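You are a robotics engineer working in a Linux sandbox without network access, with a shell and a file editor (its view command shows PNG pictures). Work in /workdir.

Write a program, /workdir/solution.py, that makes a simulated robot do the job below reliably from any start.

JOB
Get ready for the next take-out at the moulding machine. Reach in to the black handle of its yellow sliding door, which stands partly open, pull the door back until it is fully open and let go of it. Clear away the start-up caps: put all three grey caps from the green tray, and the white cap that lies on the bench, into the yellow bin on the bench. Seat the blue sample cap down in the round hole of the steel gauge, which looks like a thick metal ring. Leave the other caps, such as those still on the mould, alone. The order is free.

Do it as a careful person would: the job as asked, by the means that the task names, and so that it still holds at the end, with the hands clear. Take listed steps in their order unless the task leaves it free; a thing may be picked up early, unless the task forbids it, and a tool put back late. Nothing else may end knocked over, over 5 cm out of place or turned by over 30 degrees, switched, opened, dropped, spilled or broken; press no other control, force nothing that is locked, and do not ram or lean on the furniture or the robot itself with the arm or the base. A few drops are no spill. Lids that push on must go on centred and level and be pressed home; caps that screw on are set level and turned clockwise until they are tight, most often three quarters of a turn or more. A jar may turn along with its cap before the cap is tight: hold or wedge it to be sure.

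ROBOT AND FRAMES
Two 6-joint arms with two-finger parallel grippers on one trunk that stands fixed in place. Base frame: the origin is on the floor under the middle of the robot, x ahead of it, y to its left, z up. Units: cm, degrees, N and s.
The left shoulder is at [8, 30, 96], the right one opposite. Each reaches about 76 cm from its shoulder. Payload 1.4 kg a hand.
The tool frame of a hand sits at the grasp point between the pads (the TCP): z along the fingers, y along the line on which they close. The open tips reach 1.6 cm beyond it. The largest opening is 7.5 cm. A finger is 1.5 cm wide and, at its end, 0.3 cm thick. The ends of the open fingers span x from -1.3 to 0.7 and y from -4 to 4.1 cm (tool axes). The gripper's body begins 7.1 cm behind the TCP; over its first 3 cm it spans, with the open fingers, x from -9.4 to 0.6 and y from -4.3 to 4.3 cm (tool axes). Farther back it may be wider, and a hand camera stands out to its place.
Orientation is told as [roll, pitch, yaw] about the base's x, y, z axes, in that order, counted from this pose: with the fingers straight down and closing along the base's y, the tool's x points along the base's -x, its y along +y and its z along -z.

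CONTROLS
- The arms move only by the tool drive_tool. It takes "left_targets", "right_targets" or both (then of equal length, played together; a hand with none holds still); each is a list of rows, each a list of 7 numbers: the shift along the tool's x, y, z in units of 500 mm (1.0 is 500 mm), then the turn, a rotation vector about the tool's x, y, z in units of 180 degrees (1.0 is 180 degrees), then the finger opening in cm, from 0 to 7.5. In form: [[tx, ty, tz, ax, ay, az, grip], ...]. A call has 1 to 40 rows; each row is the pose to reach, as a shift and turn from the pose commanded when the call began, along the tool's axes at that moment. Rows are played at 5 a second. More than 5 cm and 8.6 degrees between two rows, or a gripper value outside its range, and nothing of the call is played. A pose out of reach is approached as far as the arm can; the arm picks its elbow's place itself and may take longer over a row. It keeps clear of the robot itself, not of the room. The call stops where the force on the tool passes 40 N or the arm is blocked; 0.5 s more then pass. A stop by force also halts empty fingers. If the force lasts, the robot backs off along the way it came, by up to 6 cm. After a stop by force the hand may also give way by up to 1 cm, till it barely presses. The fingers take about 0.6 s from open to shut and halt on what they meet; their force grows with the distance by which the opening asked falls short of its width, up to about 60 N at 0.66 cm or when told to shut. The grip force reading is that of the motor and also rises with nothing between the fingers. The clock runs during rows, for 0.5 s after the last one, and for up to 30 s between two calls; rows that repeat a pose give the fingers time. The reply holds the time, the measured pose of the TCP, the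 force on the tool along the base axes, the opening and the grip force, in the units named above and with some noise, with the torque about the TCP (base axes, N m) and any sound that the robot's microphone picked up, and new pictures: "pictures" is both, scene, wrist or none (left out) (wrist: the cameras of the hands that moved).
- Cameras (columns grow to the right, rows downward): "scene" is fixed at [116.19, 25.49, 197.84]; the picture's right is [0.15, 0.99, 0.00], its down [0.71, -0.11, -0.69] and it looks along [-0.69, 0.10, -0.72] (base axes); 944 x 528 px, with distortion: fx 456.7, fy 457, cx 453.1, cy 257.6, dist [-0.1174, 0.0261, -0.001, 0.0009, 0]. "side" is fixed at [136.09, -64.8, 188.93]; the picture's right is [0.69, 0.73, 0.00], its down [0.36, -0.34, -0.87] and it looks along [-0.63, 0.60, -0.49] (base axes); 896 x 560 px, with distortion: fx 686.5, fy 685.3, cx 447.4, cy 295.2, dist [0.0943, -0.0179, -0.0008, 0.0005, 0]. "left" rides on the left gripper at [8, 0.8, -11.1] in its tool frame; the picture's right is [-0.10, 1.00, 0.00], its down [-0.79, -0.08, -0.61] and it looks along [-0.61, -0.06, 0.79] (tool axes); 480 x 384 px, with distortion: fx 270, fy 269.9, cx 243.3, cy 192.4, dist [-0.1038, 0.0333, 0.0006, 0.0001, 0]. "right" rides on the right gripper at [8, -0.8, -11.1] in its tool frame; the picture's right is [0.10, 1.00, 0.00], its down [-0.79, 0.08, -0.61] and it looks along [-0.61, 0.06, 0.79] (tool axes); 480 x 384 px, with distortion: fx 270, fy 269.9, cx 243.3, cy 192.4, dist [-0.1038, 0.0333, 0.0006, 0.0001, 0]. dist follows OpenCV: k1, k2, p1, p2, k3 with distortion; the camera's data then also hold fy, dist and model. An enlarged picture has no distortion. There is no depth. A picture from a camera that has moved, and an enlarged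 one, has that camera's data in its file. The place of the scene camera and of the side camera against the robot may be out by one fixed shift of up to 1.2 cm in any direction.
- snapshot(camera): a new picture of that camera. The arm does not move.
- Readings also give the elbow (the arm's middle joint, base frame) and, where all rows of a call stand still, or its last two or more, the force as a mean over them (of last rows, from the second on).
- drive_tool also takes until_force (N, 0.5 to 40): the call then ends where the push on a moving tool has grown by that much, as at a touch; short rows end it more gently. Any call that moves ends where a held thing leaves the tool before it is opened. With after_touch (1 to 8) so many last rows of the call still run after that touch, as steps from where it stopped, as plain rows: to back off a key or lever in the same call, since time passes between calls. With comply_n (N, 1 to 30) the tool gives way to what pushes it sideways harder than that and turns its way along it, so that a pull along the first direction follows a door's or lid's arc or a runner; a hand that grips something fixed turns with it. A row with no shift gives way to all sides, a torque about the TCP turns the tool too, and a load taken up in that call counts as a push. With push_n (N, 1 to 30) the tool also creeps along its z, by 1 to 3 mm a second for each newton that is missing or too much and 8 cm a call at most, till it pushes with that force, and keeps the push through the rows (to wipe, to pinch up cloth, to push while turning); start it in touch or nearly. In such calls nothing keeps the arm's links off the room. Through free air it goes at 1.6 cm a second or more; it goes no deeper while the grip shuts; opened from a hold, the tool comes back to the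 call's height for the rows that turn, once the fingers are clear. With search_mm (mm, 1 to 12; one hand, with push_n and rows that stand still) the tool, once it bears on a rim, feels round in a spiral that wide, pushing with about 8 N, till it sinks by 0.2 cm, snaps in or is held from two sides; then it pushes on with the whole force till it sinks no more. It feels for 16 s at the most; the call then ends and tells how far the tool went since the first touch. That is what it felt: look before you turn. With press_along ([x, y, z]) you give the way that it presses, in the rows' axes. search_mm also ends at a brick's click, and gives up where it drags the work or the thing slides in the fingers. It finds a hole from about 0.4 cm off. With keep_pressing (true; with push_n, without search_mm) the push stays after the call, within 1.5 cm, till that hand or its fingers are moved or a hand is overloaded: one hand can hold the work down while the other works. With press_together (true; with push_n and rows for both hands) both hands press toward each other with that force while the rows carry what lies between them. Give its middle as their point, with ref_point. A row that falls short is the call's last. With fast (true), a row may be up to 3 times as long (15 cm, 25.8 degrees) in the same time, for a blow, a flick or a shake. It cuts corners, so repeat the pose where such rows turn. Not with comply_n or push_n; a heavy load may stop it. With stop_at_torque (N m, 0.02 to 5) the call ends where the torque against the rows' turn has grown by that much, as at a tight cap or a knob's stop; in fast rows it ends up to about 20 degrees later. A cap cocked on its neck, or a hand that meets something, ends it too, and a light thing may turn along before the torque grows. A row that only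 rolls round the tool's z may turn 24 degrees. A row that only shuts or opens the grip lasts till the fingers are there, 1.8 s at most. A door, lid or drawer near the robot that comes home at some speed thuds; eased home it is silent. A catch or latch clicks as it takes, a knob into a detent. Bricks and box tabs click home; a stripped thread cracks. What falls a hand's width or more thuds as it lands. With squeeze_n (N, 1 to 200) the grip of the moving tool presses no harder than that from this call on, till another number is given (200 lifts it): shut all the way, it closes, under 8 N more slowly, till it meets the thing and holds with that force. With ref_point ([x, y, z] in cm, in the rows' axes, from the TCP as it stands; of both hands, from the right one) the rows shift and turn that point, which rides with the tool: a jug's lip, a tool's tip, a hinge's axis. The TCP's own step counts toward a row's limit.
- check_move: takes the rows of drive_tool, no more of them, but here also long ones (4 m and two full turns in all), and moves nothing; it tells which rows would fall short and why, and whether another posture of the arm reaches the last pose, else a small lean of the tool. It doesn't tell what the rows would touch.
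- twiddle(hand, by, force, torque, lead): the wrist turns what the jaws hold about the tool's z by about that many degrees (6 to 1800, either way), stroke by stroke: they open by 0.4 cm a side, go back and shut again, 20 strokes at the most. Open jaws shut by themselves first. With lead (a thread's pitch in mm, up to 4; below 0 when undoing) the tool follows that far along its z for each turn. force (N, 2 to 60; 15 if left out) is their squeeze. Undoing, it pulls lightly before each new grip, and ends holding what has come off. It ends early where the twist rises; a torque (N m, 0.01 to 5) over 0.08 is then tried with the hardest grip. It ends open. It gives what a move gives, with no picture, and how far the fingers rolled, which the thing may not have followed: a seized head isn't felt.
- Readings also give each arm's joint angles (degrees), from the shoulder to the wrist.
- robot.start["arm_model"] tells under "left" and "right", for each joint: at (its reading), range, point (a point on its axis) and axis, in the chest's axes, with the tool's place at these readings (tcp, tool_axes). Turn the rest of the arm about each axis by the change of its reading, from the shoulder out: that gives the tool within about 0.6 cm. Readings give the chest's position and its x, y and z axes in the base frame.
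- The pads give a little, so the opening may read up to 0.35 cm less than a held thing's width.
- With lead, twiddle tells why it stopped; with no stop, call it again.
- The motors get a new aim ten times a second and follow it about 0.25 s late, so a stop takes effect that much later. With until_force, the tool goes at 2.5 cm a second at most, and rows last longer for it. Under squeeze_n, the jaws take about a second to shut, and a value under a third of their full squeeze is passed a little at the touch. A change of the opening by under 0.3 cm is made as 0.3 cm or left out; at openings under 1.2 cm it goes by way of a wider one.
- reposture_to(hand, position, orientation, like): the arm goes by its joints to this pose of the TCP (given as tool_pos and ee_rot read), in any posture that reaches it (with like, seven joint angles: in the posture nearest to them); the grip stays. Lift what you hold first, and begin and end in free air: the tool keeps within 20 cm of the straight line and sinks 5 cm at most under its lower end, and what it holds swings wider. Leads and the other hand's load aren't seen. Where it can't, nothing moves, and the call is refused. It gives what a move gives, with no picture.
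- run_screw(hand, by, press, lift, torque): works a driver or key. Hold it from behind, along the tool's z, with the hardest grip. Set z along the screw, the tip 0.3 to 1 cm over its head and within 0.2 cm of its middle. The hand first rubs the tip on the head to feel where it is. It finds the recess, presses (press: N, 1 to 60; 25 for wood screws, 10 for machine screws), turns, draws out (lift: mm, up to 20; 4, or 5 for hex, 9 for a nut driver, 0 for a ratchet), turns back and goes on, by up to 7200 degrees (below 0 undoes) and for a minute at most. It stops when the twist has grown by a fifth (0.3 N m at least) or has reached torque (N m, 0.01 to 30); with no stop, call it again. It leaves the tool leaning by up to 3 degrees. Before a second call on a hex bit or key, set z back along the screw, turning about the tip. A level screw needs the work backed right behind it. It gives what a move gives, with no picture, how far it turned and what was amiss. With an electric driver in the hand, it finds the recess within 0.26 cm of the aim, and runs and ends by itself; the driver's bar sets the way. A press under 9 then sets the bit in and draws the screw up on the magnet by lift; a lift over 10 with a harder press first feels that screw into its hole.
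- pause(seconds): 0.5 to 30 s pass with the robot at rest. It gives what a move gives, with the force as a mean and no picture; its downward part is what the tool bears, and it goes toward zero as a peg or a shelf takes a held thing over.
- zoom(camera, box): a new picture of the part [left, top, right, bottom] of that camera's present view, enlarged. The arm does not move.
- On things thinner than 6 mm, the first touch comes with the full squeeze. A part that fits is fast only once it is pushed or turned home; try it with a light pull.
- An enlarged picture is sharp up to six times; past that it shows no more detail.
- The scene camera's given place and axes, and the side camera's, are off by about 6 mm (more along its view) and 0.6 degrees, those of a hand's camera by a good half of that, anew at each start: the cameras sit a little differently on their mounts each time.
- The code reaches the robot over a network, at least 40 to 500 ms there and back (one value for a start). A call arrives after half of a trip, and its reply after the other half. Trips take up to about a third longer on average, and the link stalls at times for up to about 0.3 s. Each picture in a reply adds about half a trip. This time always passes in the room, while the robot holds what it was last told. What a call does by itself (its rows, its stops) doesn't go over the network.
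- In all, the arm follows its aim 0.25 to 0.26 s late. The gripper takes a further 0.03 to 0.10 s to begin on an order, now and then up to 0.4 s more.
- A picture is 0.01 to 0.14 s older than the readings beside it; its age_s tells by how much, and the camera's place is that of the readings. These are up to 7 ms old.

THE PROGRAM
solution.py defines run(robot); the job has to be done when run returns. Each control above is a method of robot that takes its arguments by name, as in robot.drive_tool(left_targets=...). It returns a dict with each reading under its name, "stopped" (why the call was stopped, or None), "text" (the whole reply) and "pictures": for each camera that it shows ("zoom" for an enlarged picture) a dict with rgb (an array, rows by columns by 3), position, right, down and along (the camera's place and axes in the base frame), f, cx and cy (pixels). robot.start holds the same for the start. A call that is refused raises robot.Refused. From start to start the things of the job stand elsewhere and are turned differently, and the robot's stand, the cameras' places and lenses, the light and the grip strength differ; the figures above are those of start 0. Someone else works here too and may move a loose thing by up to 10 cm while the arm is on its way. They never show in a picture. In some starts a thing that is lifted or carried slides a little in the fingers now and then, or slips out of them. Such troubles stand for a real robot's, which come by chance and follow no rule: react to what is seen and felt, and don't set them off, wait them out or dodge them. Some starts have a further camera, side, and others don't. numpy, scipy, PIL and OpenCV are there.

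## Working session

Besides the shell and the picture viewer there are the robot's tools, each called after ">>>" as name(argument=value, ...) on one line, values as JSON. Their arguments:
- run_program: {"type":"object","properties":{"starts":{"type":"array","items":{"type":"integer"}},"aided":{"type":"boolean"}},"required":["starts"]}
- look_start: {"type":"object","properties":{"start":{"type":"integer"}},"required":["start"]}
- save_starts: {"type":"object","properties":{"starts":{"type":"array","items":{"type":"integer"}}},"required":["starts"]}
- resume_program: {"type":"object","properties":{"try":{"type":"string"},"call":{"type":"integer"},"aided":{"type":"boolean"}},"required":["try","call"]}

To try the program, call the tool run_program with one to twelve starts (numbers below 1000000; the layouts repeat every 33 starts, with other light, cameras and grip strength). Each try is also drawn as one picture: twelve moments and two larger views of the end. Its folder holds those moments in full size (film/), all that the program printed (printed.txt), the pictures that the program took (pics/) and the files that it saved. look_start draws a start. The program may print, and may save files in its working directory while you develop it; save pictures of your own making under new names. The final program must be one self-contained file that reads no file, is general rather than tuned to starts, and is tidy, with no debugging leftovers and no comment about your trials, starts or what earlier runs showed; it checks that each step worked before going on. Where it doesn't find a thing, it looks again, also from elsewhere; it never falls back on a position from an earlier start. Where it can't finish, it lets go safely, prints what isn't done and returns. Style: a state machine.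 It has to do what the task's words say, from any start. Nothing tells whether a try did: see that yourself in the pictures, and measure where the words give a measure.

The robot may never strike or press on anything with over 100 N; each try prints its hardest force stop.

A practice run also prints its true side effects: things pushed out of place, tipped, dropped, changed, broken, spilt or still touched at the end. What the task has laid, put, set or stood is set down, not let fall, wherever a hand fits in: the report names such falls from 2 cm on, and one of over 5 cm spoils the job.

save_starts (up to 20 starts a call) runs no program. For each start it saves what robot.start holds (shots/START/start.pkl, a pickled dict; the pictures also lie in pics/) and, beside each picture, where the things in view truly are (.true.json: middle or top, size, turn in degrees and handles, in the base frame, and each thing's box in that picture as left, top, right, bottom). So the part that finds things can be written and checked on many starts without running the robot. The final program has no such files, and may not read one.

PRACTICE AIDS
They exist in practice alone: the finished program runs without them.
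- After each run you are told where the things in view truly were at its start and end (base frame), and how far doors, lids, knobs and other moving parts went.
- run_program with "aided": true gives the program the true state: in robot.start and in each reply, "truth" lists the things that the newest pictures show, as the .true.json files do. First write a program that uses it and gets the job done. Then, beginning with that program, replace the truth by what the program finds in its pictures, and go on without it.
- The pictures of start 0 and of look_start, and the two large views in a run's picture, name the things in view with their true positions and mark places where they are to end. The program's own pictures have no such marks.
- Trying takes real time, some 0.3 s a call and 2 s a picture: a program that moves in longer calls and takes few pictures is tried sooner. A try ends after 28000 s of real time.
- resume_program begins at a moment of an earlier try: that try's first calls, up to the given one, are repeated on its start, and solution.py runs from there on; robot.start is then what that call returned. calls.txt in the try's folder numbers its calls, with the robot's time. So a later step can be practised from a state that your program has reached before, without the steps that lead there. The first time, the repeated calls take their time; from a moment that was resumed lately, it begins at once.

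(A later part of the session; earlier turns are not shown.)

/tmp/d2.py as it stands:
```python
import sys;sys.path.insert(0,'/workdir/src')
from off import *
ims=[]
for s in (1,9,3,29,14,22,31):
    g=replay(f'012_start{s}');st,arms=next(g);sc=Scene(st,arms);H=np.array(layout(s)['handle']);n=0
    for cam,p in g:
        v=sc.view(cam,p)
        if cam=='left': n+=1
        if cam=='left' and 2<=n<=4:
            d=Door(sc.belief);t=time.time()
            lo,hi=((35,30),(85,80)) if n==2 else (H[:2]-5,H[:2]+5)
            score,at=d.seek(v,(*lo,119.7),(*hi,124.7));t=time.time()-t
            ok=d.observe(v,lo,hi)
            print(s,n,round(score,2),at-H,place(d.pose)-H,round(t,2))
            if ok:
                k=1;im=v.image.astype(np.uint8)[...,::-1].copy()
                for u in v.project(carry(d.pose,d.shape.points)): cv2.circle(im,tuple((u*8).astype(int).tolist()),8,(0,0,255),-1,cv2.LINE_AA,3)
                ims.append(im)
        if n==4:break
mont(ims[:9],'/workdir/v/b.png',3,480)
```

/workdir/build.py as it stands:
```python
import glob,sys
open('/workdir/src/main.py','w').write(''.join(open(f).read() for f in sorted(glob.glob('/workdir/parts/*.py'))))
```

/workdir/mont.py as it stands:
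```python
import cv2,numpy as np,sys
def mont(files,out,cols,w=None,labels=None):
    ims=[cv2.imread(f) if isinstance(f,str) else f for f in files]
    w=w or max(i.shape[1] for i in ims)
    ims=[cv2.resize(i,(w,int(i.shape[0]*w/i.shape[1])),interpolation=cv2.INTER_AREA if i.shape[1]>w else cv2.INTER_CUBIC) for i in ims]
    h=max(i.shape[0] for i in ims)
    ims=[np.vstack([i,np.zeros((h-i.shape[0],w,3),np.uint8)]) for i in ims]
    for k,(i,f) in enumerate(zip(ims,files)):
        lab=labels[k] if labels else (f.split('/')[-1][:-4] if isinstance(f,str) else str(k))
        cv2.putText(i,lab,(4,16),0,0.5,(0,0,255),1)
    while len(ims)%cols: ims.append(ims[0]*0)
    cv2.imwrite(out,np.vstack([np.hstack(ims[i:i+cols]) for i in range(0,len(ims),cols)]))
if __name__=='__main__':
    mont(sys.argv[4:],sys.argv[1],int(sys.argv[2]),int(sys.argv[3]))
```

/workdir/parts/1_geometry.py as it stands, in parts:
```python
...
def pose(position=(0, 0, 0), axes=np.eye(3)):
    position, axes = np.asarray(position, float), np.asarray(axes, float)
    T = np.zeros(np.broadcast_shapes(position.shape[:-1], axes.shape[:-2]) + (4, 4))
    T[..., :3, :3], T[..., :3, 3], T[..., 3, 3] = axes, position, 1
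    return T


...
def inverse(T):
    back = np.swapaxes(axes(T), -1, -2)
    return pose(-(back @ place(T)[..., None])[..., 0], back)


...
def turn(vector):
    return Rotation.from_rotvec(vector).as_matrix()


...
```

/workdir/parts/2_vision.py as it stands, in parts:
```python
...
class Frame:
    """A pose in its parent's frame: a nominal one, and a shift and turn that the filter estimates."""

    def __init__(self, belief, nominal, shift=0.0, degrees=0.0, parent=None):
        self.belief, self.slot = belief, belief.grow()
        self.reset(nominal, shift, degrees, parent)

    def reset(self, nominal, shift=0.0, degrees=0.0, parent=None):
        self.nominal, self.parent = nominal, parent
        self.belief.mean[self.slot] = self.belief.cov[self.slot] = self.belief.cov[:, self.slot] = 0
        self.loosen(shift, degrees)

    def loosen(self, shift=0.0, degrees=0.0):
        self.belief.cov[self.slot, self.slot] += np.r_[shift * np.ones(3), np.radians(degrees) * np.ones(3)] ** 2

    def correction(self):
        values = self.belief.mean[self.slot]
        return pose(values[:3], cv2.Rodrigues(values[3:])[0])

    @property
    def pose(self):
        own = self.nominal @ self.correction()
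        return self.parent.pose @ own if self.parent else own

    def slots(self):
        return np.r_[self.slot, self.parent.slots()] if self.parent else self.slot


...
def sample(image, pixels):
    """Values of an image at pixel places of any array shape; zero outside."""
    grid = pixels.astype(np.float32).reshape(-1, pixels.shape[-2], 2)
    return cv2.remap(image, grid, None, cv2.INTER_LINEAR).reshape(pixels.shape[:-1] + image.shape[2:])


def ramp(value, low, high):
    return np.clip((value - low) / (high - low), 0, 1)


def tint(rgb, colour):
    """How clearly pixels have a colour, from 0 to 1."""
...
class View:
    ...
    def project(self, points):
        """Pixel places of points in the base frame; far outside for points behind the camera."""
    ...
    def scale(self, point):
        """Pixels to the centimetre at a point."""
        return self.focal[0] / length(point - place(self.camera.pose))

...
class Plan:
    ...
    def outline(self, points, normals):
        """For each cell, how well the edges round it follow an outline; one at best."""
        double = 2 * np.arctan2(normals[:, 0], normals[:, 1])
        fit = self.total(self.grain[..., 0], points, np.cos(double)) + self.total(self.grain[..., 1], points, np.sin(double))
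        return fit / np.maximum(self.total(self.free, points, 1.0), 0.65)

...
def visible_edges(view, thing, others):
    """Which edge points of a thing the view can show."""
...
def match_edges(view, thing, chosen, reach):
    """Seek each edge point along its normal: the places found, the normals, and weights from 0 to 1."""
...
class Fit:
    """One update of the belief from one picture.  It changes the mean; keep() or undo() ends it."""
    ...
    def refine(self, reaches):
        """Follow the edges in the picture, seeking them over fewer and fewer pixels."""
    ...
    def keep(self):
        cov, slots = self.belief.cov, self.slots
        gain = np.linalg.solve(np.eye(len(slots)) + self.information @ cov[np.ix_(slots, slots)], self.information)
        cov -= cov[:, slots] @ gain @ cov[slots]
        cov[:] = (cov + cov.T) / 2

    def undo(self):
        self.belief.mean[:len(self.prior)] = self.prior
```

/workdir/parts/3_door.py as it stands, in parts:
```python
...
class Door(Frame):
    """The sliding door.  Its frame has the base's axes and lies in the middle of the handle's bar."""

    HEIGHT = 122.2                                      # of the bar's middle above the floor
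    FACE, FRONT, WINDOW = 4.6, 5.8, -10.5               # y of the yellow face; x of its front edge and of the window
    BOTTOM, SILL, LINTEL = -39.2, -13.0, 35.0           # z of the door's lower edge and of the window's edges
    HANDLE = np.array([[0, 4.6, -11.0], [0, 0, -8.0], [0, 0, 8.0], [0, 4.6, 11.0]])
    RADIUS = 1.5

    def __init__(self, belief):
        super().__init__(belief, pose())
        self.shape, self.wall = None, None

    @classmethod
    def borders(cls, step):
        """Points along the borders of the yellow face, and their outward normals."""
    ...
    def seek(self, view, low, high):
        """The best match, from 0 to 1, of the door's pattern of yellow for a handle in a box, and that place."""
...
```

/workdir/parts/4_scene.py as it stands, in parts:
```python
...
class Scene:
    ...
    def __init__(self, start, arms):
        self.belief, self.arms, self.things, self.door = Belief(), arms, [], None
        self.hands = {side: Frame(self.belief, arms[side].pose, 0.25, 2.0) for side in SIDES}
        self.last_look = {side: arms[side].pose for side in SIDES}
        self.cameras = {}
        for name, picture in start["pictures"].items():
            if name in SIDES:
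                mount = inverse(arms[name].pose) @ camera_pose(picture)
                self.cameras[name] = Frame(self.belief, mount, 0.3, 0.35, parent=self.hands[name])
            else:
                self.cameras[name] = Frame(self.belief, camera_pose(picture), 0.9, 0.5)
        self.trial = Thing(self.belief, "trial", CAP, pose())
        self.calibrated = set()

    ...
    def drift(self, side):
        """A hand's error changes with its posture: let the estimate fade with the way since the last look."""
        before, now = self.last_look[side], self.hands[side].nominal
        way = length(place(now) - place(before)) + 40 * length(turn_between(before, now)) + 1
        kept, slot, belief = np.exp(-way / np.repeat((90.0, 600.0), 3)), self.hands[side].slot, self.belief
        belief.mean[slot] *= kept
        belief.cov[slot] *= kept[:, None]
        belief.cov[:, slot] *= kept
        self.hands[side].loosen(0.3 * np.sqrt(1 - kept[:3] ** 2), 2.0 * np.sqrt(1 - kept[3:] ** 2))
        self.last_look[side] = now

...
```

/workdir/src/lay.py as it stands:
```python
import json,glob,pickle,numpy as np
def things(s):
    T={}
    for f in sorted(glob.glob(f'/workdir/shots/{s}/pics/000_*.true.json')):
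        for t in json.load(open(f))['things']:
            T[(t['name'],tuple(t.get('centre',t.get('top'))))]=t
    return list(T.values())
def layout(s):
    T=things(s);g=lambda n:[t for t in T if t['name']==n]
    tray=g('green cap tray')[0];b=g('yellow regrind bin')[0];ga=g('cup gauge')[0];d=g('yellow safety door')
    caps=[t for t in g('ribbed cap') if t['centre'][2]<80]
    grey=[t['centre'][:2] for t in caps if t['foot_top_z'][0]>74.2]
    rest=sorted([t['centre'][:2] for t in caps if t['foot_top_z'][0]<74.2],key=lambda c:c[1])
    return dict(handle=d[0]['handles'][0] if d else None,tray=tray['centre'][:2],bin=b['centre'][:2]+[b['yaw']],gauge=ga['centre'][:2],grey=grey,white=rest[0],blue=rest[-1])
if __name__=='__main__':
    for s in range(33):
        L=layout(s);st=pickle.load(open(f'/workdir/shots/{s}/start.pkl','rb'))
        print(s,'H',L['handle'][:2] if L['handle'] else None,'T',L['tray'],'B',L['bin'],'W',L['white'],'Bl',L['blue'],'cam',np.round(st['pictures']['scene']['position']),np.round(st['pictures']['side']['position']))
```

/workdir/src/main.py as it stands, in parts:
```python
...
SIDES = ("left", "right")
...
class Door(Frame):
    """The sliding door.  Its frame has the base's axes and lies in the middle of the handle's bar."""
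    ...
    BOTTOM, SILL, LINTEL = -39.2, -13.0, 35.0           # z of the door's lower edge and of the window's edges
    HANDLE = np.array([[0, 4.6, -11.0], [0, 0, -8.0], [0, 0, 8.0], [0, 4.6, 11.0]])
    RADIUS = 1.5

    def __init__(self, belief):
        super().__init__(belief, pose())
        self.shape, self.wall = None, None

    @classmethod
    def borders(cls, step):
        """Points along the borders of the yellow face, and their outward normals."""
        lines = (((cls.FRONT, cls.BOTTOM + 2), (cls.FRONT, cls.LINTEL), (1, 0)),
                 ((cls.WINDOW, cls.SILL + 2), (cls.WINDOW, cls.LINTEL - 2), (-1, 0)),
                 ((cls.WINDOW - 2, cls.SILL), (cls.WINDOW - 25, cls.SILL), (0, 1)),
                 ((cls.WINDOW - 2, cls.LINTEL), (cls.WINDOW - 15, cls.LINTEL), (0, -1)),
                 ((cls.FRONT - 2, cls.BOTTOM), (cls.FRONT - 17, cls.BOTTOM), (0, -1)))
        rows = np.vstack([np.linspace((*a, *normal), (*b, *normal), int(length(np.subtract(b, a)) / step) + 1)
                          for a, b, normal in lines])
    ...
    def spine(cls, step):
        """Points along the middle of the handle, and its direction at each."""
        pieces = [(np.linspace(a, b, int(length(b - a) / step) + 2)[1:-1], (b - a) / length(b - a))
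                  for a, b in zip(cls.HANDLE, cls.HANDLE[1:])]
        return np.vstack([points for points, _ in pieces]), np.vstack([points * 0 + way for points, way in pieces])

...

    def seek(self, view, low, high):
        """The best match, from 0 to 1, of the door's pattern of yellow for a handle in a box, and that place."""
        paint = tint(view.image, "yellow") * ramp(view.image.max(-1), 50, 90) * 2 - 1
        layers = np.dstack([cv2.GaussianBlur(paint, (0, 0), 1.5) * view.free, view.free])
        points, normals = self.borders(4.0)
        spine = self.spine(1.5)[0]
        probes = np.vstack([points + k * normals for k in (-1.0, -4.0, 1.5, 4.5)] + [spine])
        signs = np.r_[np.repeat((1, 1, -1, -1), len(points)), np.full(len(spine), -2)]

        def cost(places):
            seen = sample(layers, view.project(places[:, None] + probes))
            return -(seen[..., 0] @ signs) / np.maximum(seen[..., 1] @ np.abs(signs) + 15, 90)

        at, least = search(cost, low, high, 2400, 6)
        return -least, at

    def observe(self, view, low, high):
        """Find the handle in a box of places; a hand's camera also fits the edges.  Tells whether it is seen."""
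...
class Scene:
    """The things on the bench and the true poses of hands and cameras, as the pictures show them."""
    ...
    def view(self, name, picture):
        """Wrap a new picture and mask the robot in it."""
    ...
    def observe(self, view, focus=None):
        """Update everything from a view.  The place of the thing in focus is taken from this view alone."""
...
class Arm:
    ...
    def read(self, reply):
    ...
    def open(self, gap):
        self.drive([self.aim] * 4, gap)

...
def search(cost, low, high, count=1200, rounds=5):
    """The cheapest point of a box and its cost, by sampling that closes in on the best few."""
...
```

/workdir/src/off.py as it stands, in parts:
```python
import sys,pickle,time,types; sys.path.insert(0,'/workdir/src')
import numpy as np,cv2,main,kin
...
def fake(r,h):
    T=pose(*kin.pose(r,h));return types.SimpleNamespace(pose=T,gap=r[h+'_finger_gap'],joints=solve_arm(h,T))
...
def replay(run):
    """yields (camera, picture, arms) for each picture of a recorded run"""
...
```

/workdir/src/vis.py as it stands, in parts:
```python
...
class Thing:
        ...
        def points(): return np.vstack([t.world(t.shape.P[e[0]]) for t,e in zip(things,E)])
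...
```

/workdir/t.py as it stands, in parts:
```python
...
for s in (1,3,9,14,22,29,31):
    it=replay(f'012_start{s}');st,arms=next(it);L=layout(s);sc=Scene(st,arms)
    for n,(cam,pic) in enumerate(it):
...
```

View /workdir/v/b.png

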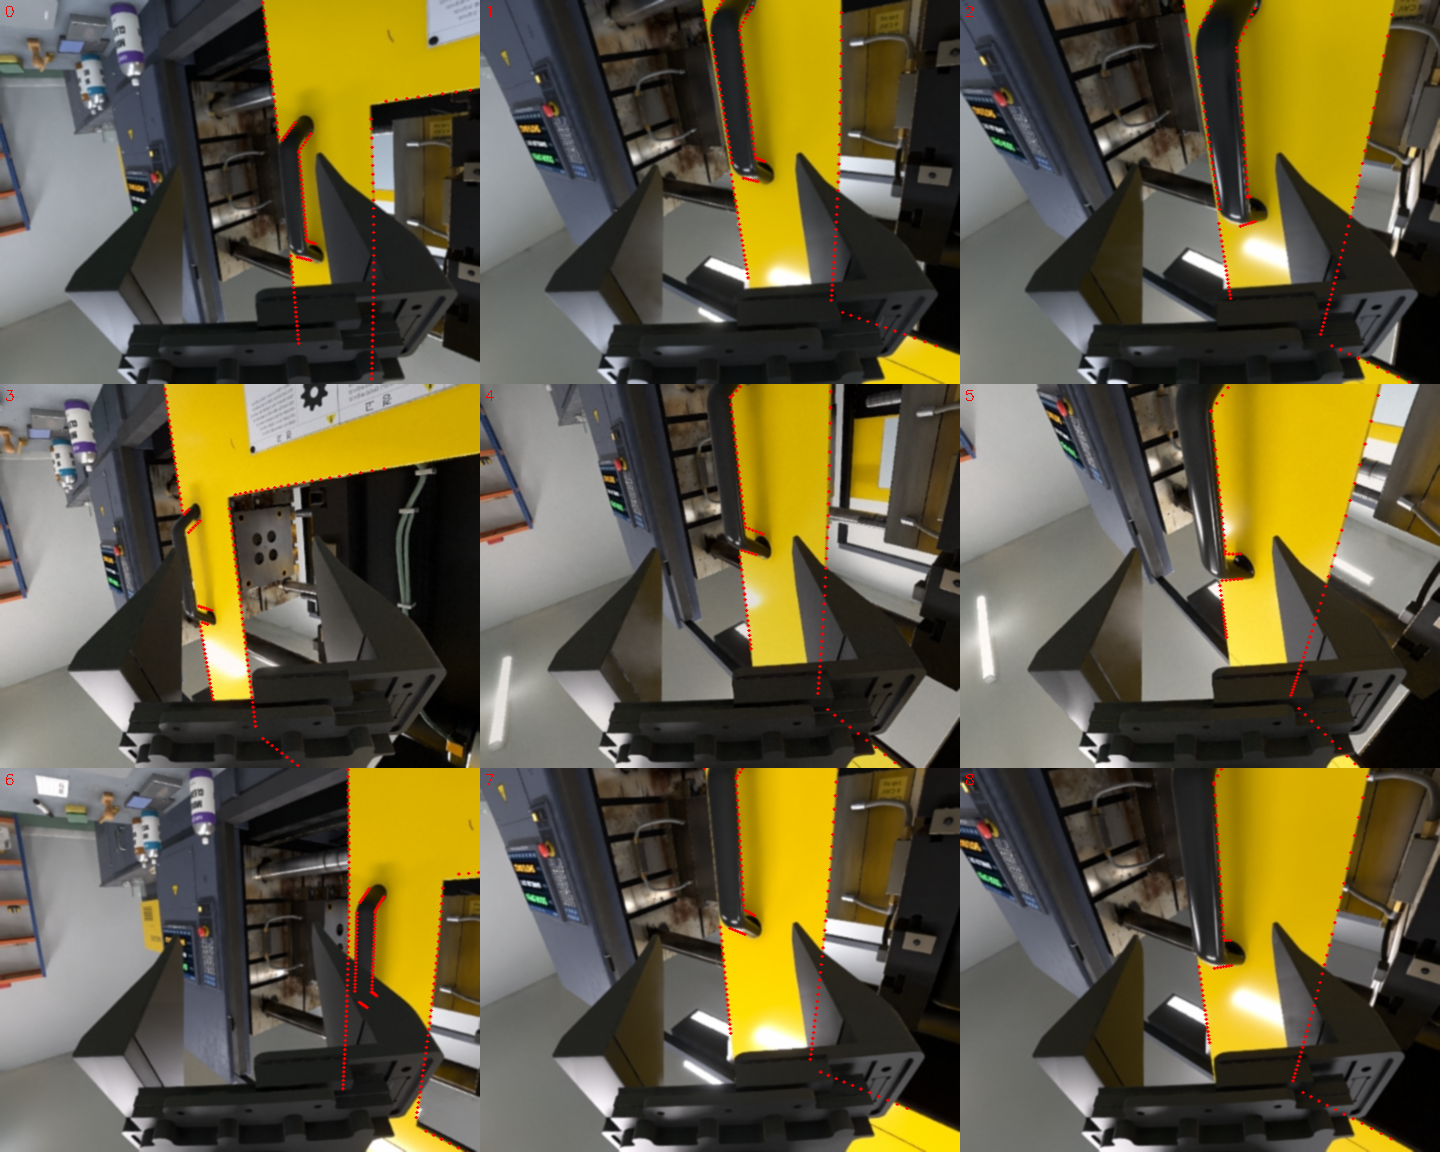

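```bash
cd /workdir && cat > /tmp/d3.py <<'E'
import sys;sys.path.insert(0,'/workdir/src')
from off import *
from scipy.optimize import least_squares
data=[]
for s in (1,9,3,29,14,22,31):
    g=replay(f'012_start{s}');st,arms=next(g);sc=Scene(st,arms);H=np.array(layout(s)['handle']);n=0
    for cam,p in g:
        if cam!='left':continue
        v=sc.view(cam,p);n+=1
        if 2<=n<=4:
            d=Door(sc.belief);m0=sc.belief.mean.copy();c0=sc.belief.cov.copy()
            d.observe(v,H[:2]-4,H[:2]+4)
            C=v.camera.pose.copy();D=d.pose.copy()
            ok=visible_edges(v,d,());tg,nr,w=match_edges(v,d,ok,5);P=d.shape.points[ok];N=d.shape.normals[ok];Tn=d.shape.tangents[ok]
            sc.belief.mean[:]=m0;sc.belief.cov[:]=c0
            data.append(dict(s=s,v=v,hand=sc.hands['left'].nominal.copy(),mount=inverse(sc.hands['left'].pose)@v.camera.pose,tg=tg[w>.5],nr=nr[w>.5],P=P[w>.5],N=N[w>.5],Tn=Tn[w>.5],H=H))
        if n==4:break
S=[1,9,3,29,14,22,31]
names='face front window sill lintel bx by r lz0 lz1 uz0 uz1 rleg'.split()
x0=np.array([4.6,5.8,-10.5,-13,35,0,0,1.5,-11,-8,8,11,1.5])
def pts(d,p):
    face,front,win,sill,lin,bx,by,r,l0,l1,u0,u1,rl=p;P=d['P'].copy();N=d['N']
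    onface=np.abs(P[:,1]-4.6)<1e-6
    Q=P.copy();Q[onface,1]=face
    Q[onface&(N[:,0]>.9),0]=front;Q[onface&(N[:,0]<-.9),0]=win;Q[onface&(N[:,2]>.9),2]=sill;Q[onface&(N[:,2]<-.9),2]=lin
    sp=P+1.5*N;h=~onface
    bar=h&(np.abs(d['Tn'][:,2])>.99);Q[bar]=(np.c_[sp[:,0]*0+bx,sp[:,0]*0+by,sp[:,2]]-r*N)[bar]
    t=sp[:,1:2]/4.6
    lo=h&~bar&(sp[:,2]<0);Q[lo]=((1-t)*[bx,by,l1]+t*[bx,face,l0]-rl*N)[lo]
    up=h&~bar&(sp[:,2]>0);Q[up]=((1-t)*[bx,by,u0]+t*[bx,face,u1]-rl*N)[up]
    return Q
class Cm: pass
def res(x,full=True):
    p=x[:13];out=[(p-x0)/2];e=x[13:].reshape(-1,6)
    for i,d in enumerate(data):
        a=e[S.index(d['s'])]+e[7+i];c=Cm();c.pose=d['hand']@pose(a[:3],turn(a[3:]))@d['mount'];d['v'].camera=c
        r=((d['v'].project(pts(d,p)+d['H'])-d['tg'])*d['nr']).sum(1)
        out.append(r/np.sqrt(1+(r/2.)**2)*0.7)
    out+=[(e[:7]/[.3,.3,.3,.035,.035,.035]).ravel(),(e[7:]/[.12,.12,.12,.008,.008,.008]).ravel()]
    return np.concatenate(out)
def res0(x):
    return res(x)
x=np.r_[x0,np.zeros(6*(7+len(data)))]
# start: rotation only, non robust
for i,s in enumerate(S):
    def f(a):
        o=[a/.05]
        for d in data:
            if d['s']==s:
                c=Cm();c.pose=d['hand']@pose((0,0,0),turn(a))@d['mount'];d['v'].camera=c
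                o.append(((d['v'].project(d['P']+d['H'])-d['tg'])*d['nr']).sum(1))
        return np.concatenate(o)
    x[13+6*i+3:13+6*i+6]=least_squares(f,np.zeros(3)).x
r=least_squares(res,x,max_nfev=40,x_scale='jac');print(dict(zip(names,np.round(r.x[:13],2).tolist())),np.sqrt(np.mean(r.fun**2)))
e=r.x[13:].reshape(-1,6);print(np.c_[e[:7,:3],np.degrees(e[:7,3:])])
print(np.c_[e[7:,:3],np.degrees(e[7:,3:])].reshape(7,3,6).mean(0))
E
time python3 /tmp/d3.py
```

```text
{'face': 5.03, 'front': 5.7, 'window': -11.44, 'sill': -13.02, 'lintel': 35.63, 'bx': -0.67, 'by': -0.12, 'r': 1.58, 'lz0': -11.47, 'lz1': -8.39, 'uz0': 8.35, 'uz1': 11.69, 'rleg': 1.48} 0.49074806831002055
[[ 0.5  -0.52  0.14 -1.4   1.11  2.33]
 [-0.22  0.27 -0.55 -0.75 -1.    1.64]
 [-0.63  0.83 -0.62  1.23 -1.14 -0.99]
 [ 0.1   0.12 -0.21 -0.7   0.03  1.27]
 [ 0.1  -0.55 -0.11 -2.24 -0.05  2.71]
 [-0.35  0.5  -0.41  0.5  -0.65 -1.35]
 [ 0.56 -0.53  0.48  0.34  2.54 -0.89]]
[[-0.03  0.05  0.   -0.51 -0.1  -0.07]
 [ 0.   -0.05 -0.04  0.23 -0.13  0.07]
 [ 0.03  0.01  0.    0.26  0.23  0.03]]
real	0m29.836s
user	0m35.159s
sys	0m0.620s
```

```bash
cd /workdir && python3 - <<'E'
p='parts/3_door.py';s=open(p).read()
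s=s.replace("FACE, FRONT, WINDOW = 4.6, 5.8, -10.5  ","FACE, FRONT, WINDOW = 5.1, 6.3, -10.8  ")
s=s.replace("-39.2, -13.0, 35.0","-39.6, -13.0, 35.6")
s=s.replace("[[0, 4.6, -11.0], [0, 0, -8.0], [0, 0, 8.0], [0, 4.6, 11.0]]","[[0, FACE, -11.6], [0, 0, -8.4], [0, 0, 8.4], [0, FACE, 11.6]]")
s=s.replace("RADIUS = 1.5","RADIUS = 1.55")
open(p,'w').write(s)
p='parts/4_scene.py';s=open(p).read()
s=s.replace("arms[side].pose, 0.25, 2.0)","arms[side].pose, 0.35, 2.0)").replace("loosen(0.3 * np.sqrt","loosen(0.35 * np.sqrt")
open(p,'w').write(s)
E
python3 build.py; python3 /tmp/d2.py
cat > /tmp/d4.py <<'E'
import sys;sys.path.insert(0,'/workdir/src')
from off import *
for s in range(33):
    st=pickle.load(open(f'/workdir/shots/{s}/start.pkl','rb'));arms={h:fake(st,h) for h in SIDES};sc=Scene(st,arms);H=np.array(layout(s)['handle']);o=[]
    for cam in('scene','side'):
        v=sc.view(cam,st['pictures'][cam]);d=Door(sc.belief)
        score,at=d.seek(v,(35,30,119.7),(90,80,124.7));o.append('%.2f %s'%(score,np.round(at-H,1)))
    print(s,*o)
E
python3 /tmp/d4.py
```

```text
1 2 0.7 [-0.05 -1.25 -0.18] [-1.   -0.24  0.46] 0.1
1 3 0.69 [-0.63  0.92  1.1 ] [-1.05  0.26  0.77] 0.1
1 4 0.7 [-2.08 -1.53 -0.96] [-1.37  0.09  0.9 ] 0.09
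9 2 0.78 [-1.78 -0.82 -1.5 ] [-0.26  0.54 -0.63] 0.09
9 3 0.75 [-0.36  0.88  0.18] [-0.1   0.01 -0.53] 0.09
9 4 0.75 [-0.74  0.13  0.02] [ 0.04  0.02 -0.48] 0.09
3 2 0.73 [-0.12  0.11  1.56] [ 0.17 -0.34  0.82] 0.09
3 3 0.66 [ 1.34  0.91 -0.09] [ 0.27  0.17 -1.08] 0.09
3 4 0.69 [-0.    0.36 -2.1 ] [ 0.6  -0.05 -1.16] 0.09
29 2 0.76 [-0.52 -0.52 -1.48] [-0.47  0.56 -0.34] 0.1
29 3 0.73 [-0.93  0.64  1.07] [-0.44  0.05  0.48] 0.11
29 4 0.72 [-0.35 -0.04  2.  ] [-0.39  0.05  0.9 ] 0.1
14 2 0.68 [-0.09 -1.58 -1.47] [-1.07 -0.05  0.3 ] 0.09
14 3 0.68 [-0.51  1.1   1.01] [-1.04  0.51  0.72] 0.1
14 4 0.65 [-2.03 -1.21  1.56] [-1.18  0.4   1.08] 0.1
22 2 0.69 [ 0.87  0.95  1.18] [-0.17 -0.35  0.58] 0.1
22 3 0.69 [ 0.93  0.27  0.41] [-0.11  0.24 -0.37] 0.09
22 4 0.66 [-1.68 -1.22 -2.39] [-1.42 -2.4  -2.28] 0.09
31 2 0.73 [-0.17 -0.54  2.06] [-0.78 -0.86  1.28] 0.11
31 3 0.69 [-0.72  1.1   1.88] [-1.43  0.14  1.25] 0.11
31 4 0.63 [-1.79 -1.59  0.16] [-1.46 -0.21  0.98] 0.11
0 0.73 [ 2.4 -0.7  2.5] 0.92 [ 2.3 -0.7  0.6]
1 0.73 [ 3.5 -1.4  0.6] 0.89 [ 0.7  0.1  0.5]
2 0.79 [ 5.2 -4.8  2.2] 0.68 [ 3.2 -2.7  2.5]
3 0.71 [ 1.2  0.1  0.8] 0.83 [ 1.9 -1.4  1. ]
4 0.60 [ 3.7 -0.7  2.5] 0.84 [ 1.5 -0.5  2.4]
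5 0.90 [-1.   2.3  0.1] 0.52 [ 2.9 -0.2  2.5]
6 0.73 [ 2.1  0.7  2. ] 0.87 [-0.4  0.4 -1.1]
7 0.80 [ 0.5 -0.7  1.5] 0.92 [-0.7 -0.4  1.4]
8 0.86 [ 0.4 -1.2  1.2] 0.58 [ 2.3 -1.   1.7]
9 0.73 [ 2.  -0.6  2.5] 0.86 [-0.2 -0.   1.3]
10 0.32 [ 2.3 -0.3  2.5] 0.89 [ 0.4  0.8  0.4]
11 0.64 [ 1.4 -0.5  2.5] 0.91 [ 0.3 -0.9  0.4]
12 0.67 [-0.2  0.4  2.5] 0.90 [-0.  -1.3  0.8]
13 0.83 [-0.6  0.3  1.8] 0.81 [ 2.2 -0.9  1.7]
14 0.78 [ 1.8  0.5  1.5] 0.83 [ 1.   0.2  0.7]
15 0.40 [ 0.7 -0.5  2.5] 0.85 [ 1.2 -0.5  1.5]
16 0.69 [ 3.2 -0.5  2.4] 0.91 [ 1.1 -0.9  1.5]
17 0.86 [ 0.8 -1.2 -0.4] 0.35 [26.7 -2.   0.9]
18 0.88 [ 0.8 -1.1  1.3] 0.39 [ 1.2 -1.1  0.9]
19 0.70 [ 4.6 -0.4  2.5] 0.43 [ 0.1  0.1  0.1]
20 0.89 [ 1.3 -1.1 -0.1] 0.42 [17.7 -1.4  2.2]
21 0.88 [ 0.3  0.7  1.9] 0.44 [ 1.9 -0.4  1.4]
22 0.54 [ 4.5 -2.3  2.5] 0.68 [-0.3 -1.   1.2]
23 0.64 [-2.2 -1.1  0.9] 0.76 [ 4.  -0.9  1.7]
24 0.91 [ 0.7 -1.2  1.4] 0.84 [-0.4 -0.   1.6]
25 0.88 [-0.1  0.3  1.6] 0.91 [-0.4  0.1 -0.8]
26 0.72 [ 2.6 -0.8  2.5] 0.33 [ 2.6 -1.3  2.3]
27 0.84 [-0.4 -3.   0.7] 0.90 [ 0.5 -1.9 -0.2]
28 0.87 [-0.1 -1.6  0.5] 0.78 [ 2.6 -0.6  0.8]
29 0.89 [-0.7  0.9  2. ] 0.93 [-1.3 -0.6  1. ]
30 0.69 [ 3.  -0.7  2.3] 0.89 [ 0.1 -1.7  0.9]
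31 0.56 [-0.8 -0.3  0.6] 0.43 [-3.  -0.9  1.4]
32 0.88 [ 0.6 -1.9  0.8] 0.91 [ 0.7 -0.1  0.8]
```

```bash
cd /workdir && python3 - <<'E'
p='parts/3_door.py';s=open(p).read()
a=s.index("    def __init__(self, belief):");b=s.index("    @classmethod\n    def borders")
s=s[:a]+'''    RANGE = (5.0, 33.0, HEIGHT - 2.5), (90.0, 80.0, HEIGHT + 2.5)
    WALL = 3.0                                          # y beyond which everything counts as machine

    def __init__(self, belief):
        super().__init__(belief, pose(self.RANGE[1]))
        self.shape = None

    @property
    def wall(self):
        return self.place[1] + self.WALL

'''+s[b:]
s=s.replace("    RADIUS = 1.55\n\n","    RADIUS = 1.55\n")
a=s.index("    def seek(")
s=s[:a]+'''    def seek(self, view):
        """The handle's place at which the picture best shows the door's pattern of yellow; None if it does not."""
        paint = tint(view.image, "yellow") * ramp(view.image.max(-1), 50, 90) * 2 - 1
        layers = np.dstack([cv2.GaussianBlur(paint, (0, 0), 1.5) * view.free, view.free])
        (points, normals), spine = self.borders(4.0), self.spine(1.5)[0]
        probes = np.vstack([points + k * normals for k in (-0.6, -1.5, -4.0, 0.6, 1.8, 4.5)] + [spine])
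        signs = np.r_[np.repeat((1, 1, 1, -1, -1, -1), len(points)), np.full(len(spine), -3)]

        def cost(places):
            seen = sample(layers, view.project(places[:, None] + probes))
            return -(seen[..., 0] @ signs) / np.maximum(seen[..., 1] @ np.abs(signs) + 20, 130)

        at, least = search(cost, *self.RANGE, 4800, 7)
        return at if least < -0.45 else None

    def fit(self, view):
        """Follow the edges from the present pose; tells whether they fit."""
        reach, before = view.scale(self.place), self.belief.mean.copy()
        for reaches in ((2 * reach, reach, reach), (reach, reach / 2, 3, 2)):
            self.shape = self.outline(place(view.camera.pose) - self.place)
            self.belief.mean[:] = before
            fit = Fit(view, [self]).refine(reaches)
        good = fit.quality[self] > 0.8 and fit.share[self] > 0.25
        fit.keep() if good else fit.undo()
        return good

    def observe(self, view):
        """Find the door in a picture of a hand's camera, first where it was; tells whether it is seen."""
        self.loosen(0.7)
        if self.shape and self.fit(view):
            return True
        at, last = self.seek(view), self.pose
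        if at is not None:
            self.reset(pose(at), 2.0)
            if self.fit(view):
                return True
            self.reset(last, 1.0)
        return False

    def clearance(self, points):
        """Distance of points from the machine's side and from the handle."""
        x, y, z = np.moveaxis(points - self.place.astype(points.dtype), -1, 0)
        handle = np.sqrt(x ** 2 + np.minimum(y, 0) ** 2 + np.maximum(np.abs(z) - 11, 0) ** 2) - self.RADIUS
        return np.minimum(self.WALL - y, handle)
'''
open(p,'w').write(s)
p='parts/2_vision.py';s=open(p).read()
s=s.replace('''    @property
    def place(self):
        return place(self.pose)

''','')
s=s.replace('''    def slots(self):''','''    @property
    def place(self):
        return place(self.pose)

    def slots(self):''')
open(p,'w').write(s)
E
python3 build.py
cat > /tmp/d2.py <<'E'
import sys;sys.path.insert(0,'/workdir/src')
from off import *
import main
F=main.Fit.refine;Q=[]
def ref(s,r):
    F(s,r);Q.append((round(list(s.quality.values())[0],2),round(list(s.share.values())[0],2)));return s
main.Fit.refine=ref
for s in (1,9,3,29,14,22,31):
    g=replay(f'012_start{s}');st,arms=next(g);sc=Scene(st,arms);H=np.array(layout(s)['handle']);n=0;d=Door(sc.belief)
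    for cam,p in g:
        if cam!='left':continue
        Q.clear();v=sc.view(cam,p);n+=1
        t=time.time();ok=d.observe(v);t=time.time()-t
        print(s,n,ok,d.place-H,round(t,2),np.array(Q).ravel())
        if n==5:break
E
python3 /tmp/d2.py
```

```text
1 1 False [ 35.8  29.7   2.5] 0.52 [ 0.82  1.  ]
1 2 True [-0.99 -0.41  0.46] 0.31 [ 0.88  0.49  0.87  0.49]
1 3 True [-1.21  0.16  0.72] 0.03 [ 0.9   0.53  0.91  0.54]
1 4 True [-1.53  0.03  1.16] 0.03 [ 0.92  0.49  0.92  0.49]
1 5 False [-1.53  0.03  1.16] 0.31 [ 0.  0.  0.  0.]
9 1 False [ 15.8  39.7   2.5] 0.33 [ 0.73  1.  ]
9 2 True [-0.37  0.43 -0.61] 0.29 [ 0.84  0.61  0.83  0.62]
9 3 True [-0.1   0.03 -0.54] 0.02 [ 0.83  0.42  0.84  0.42]
9 4 False [-0.1   0.03 -0.54] 0.31 [ 0.85  0.38  0.8   0.38  0.85  0.38  0.79  0.39]
9 5 False [-0.1   0.03 -0.54] 0.4 [ 0.99  0.13  0.99  0.13]
3 1 False [ 40.8  14.7   2.5] 0.3 [ 0.79  1.  ]
3 2 True [ 0.09 -0.29  0.78] 0.29 [ 0.95  0.46  0.95  0.46]
3 3 True [ 0.17  0.11 -1.33] 0.33 [ 0.88  0.44  0.74  0.46  0.88  0.44  0.88  0.44]
3 4 True [ 0.59 -0.1  -1.28] 0.03 [ 0.89  0.38  0.89  0.37]
3 5 False [ 0.59 -0.1  -1.28] 0.37 [ 0.98  0.11  0.98  0.11]
29 1 False [ 20.8  24.7   2.5] 0.31 [ 0.88  1.  ]
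29 2 True [-0.53  0.38 -0.32] 0.46 [ 0.88  0.66  0.88  0.66]
29 3 True [-0.47 -0.01  0.27] 0.02 [ 0.8   0.43  0.8   0.42]
29 4 False [-0.47 -0.01  0.27] 0.29 [ 0.78  0.38  0.77  0.39  0.77  0.38  0.76  0.41]
29 5 False [-0.47 -0.01  0.27] 0.3 [ 0.99  0.05  0.99  0.05]
14 1 False [ 35.8  29.7   2.5] 0.34 [ 0.87  1.  ]
14 2 True [-1.04 -0.11  0.29] 0.29 [ 0.87  0.51  0.87  0.52]
14 3 True [-1.18  0.44  0.67] 0.03 [ 0.88  0.48  0.9   0.55]
14 4 True [-1.38  0.33  1.31] 0.02 [ 0.89  0.46  0.88  0.46]
14 5 False [-1.38  0.33  1.31] 0.31 [ 0.99  0.1   0.81  0.1 ]
22 1 False [ 40.8  14.7   2.5] 0.43 [ 0.82  1.  ]
22 2 True [-0.24 -0.37  0.45] 0.33 [ 0.94  0.43  0.94  0.43]
22 3 True [-0.22  0.17 -0.45] 0.03 [ 0.88  0.42  0.89  0.42]
22 4 True [ 0.08 -0.09 -0.51] 0.03 [ 0.94  0.35  0.91  0.36]
22 5 False [ 0.08 -0.09 -0.51] 0.38 [ 1.    0.09  1.    0.09]
31 1 False [ 40.8  14.7   2.5] 0.33 [ 0.83  1.  ]
31 2 True [-0.7  -1.13  1.53] 0.36 [ 0.94  0.43  0.94  0.43]
31 3 True [-1.66  0.09  1.4 ] 0.36 [ 0.88  0.5   0.75  0.54  0.9   0.56  0.91  0.56]
31 4 True [-1.54 -0.22  1.04] 0.03 [ 0.92  0.48  0.88  0.41]
31 5 False [-1.54 -0.22  1.04] 0.41 [ 0.  0.  0.  0.]
```

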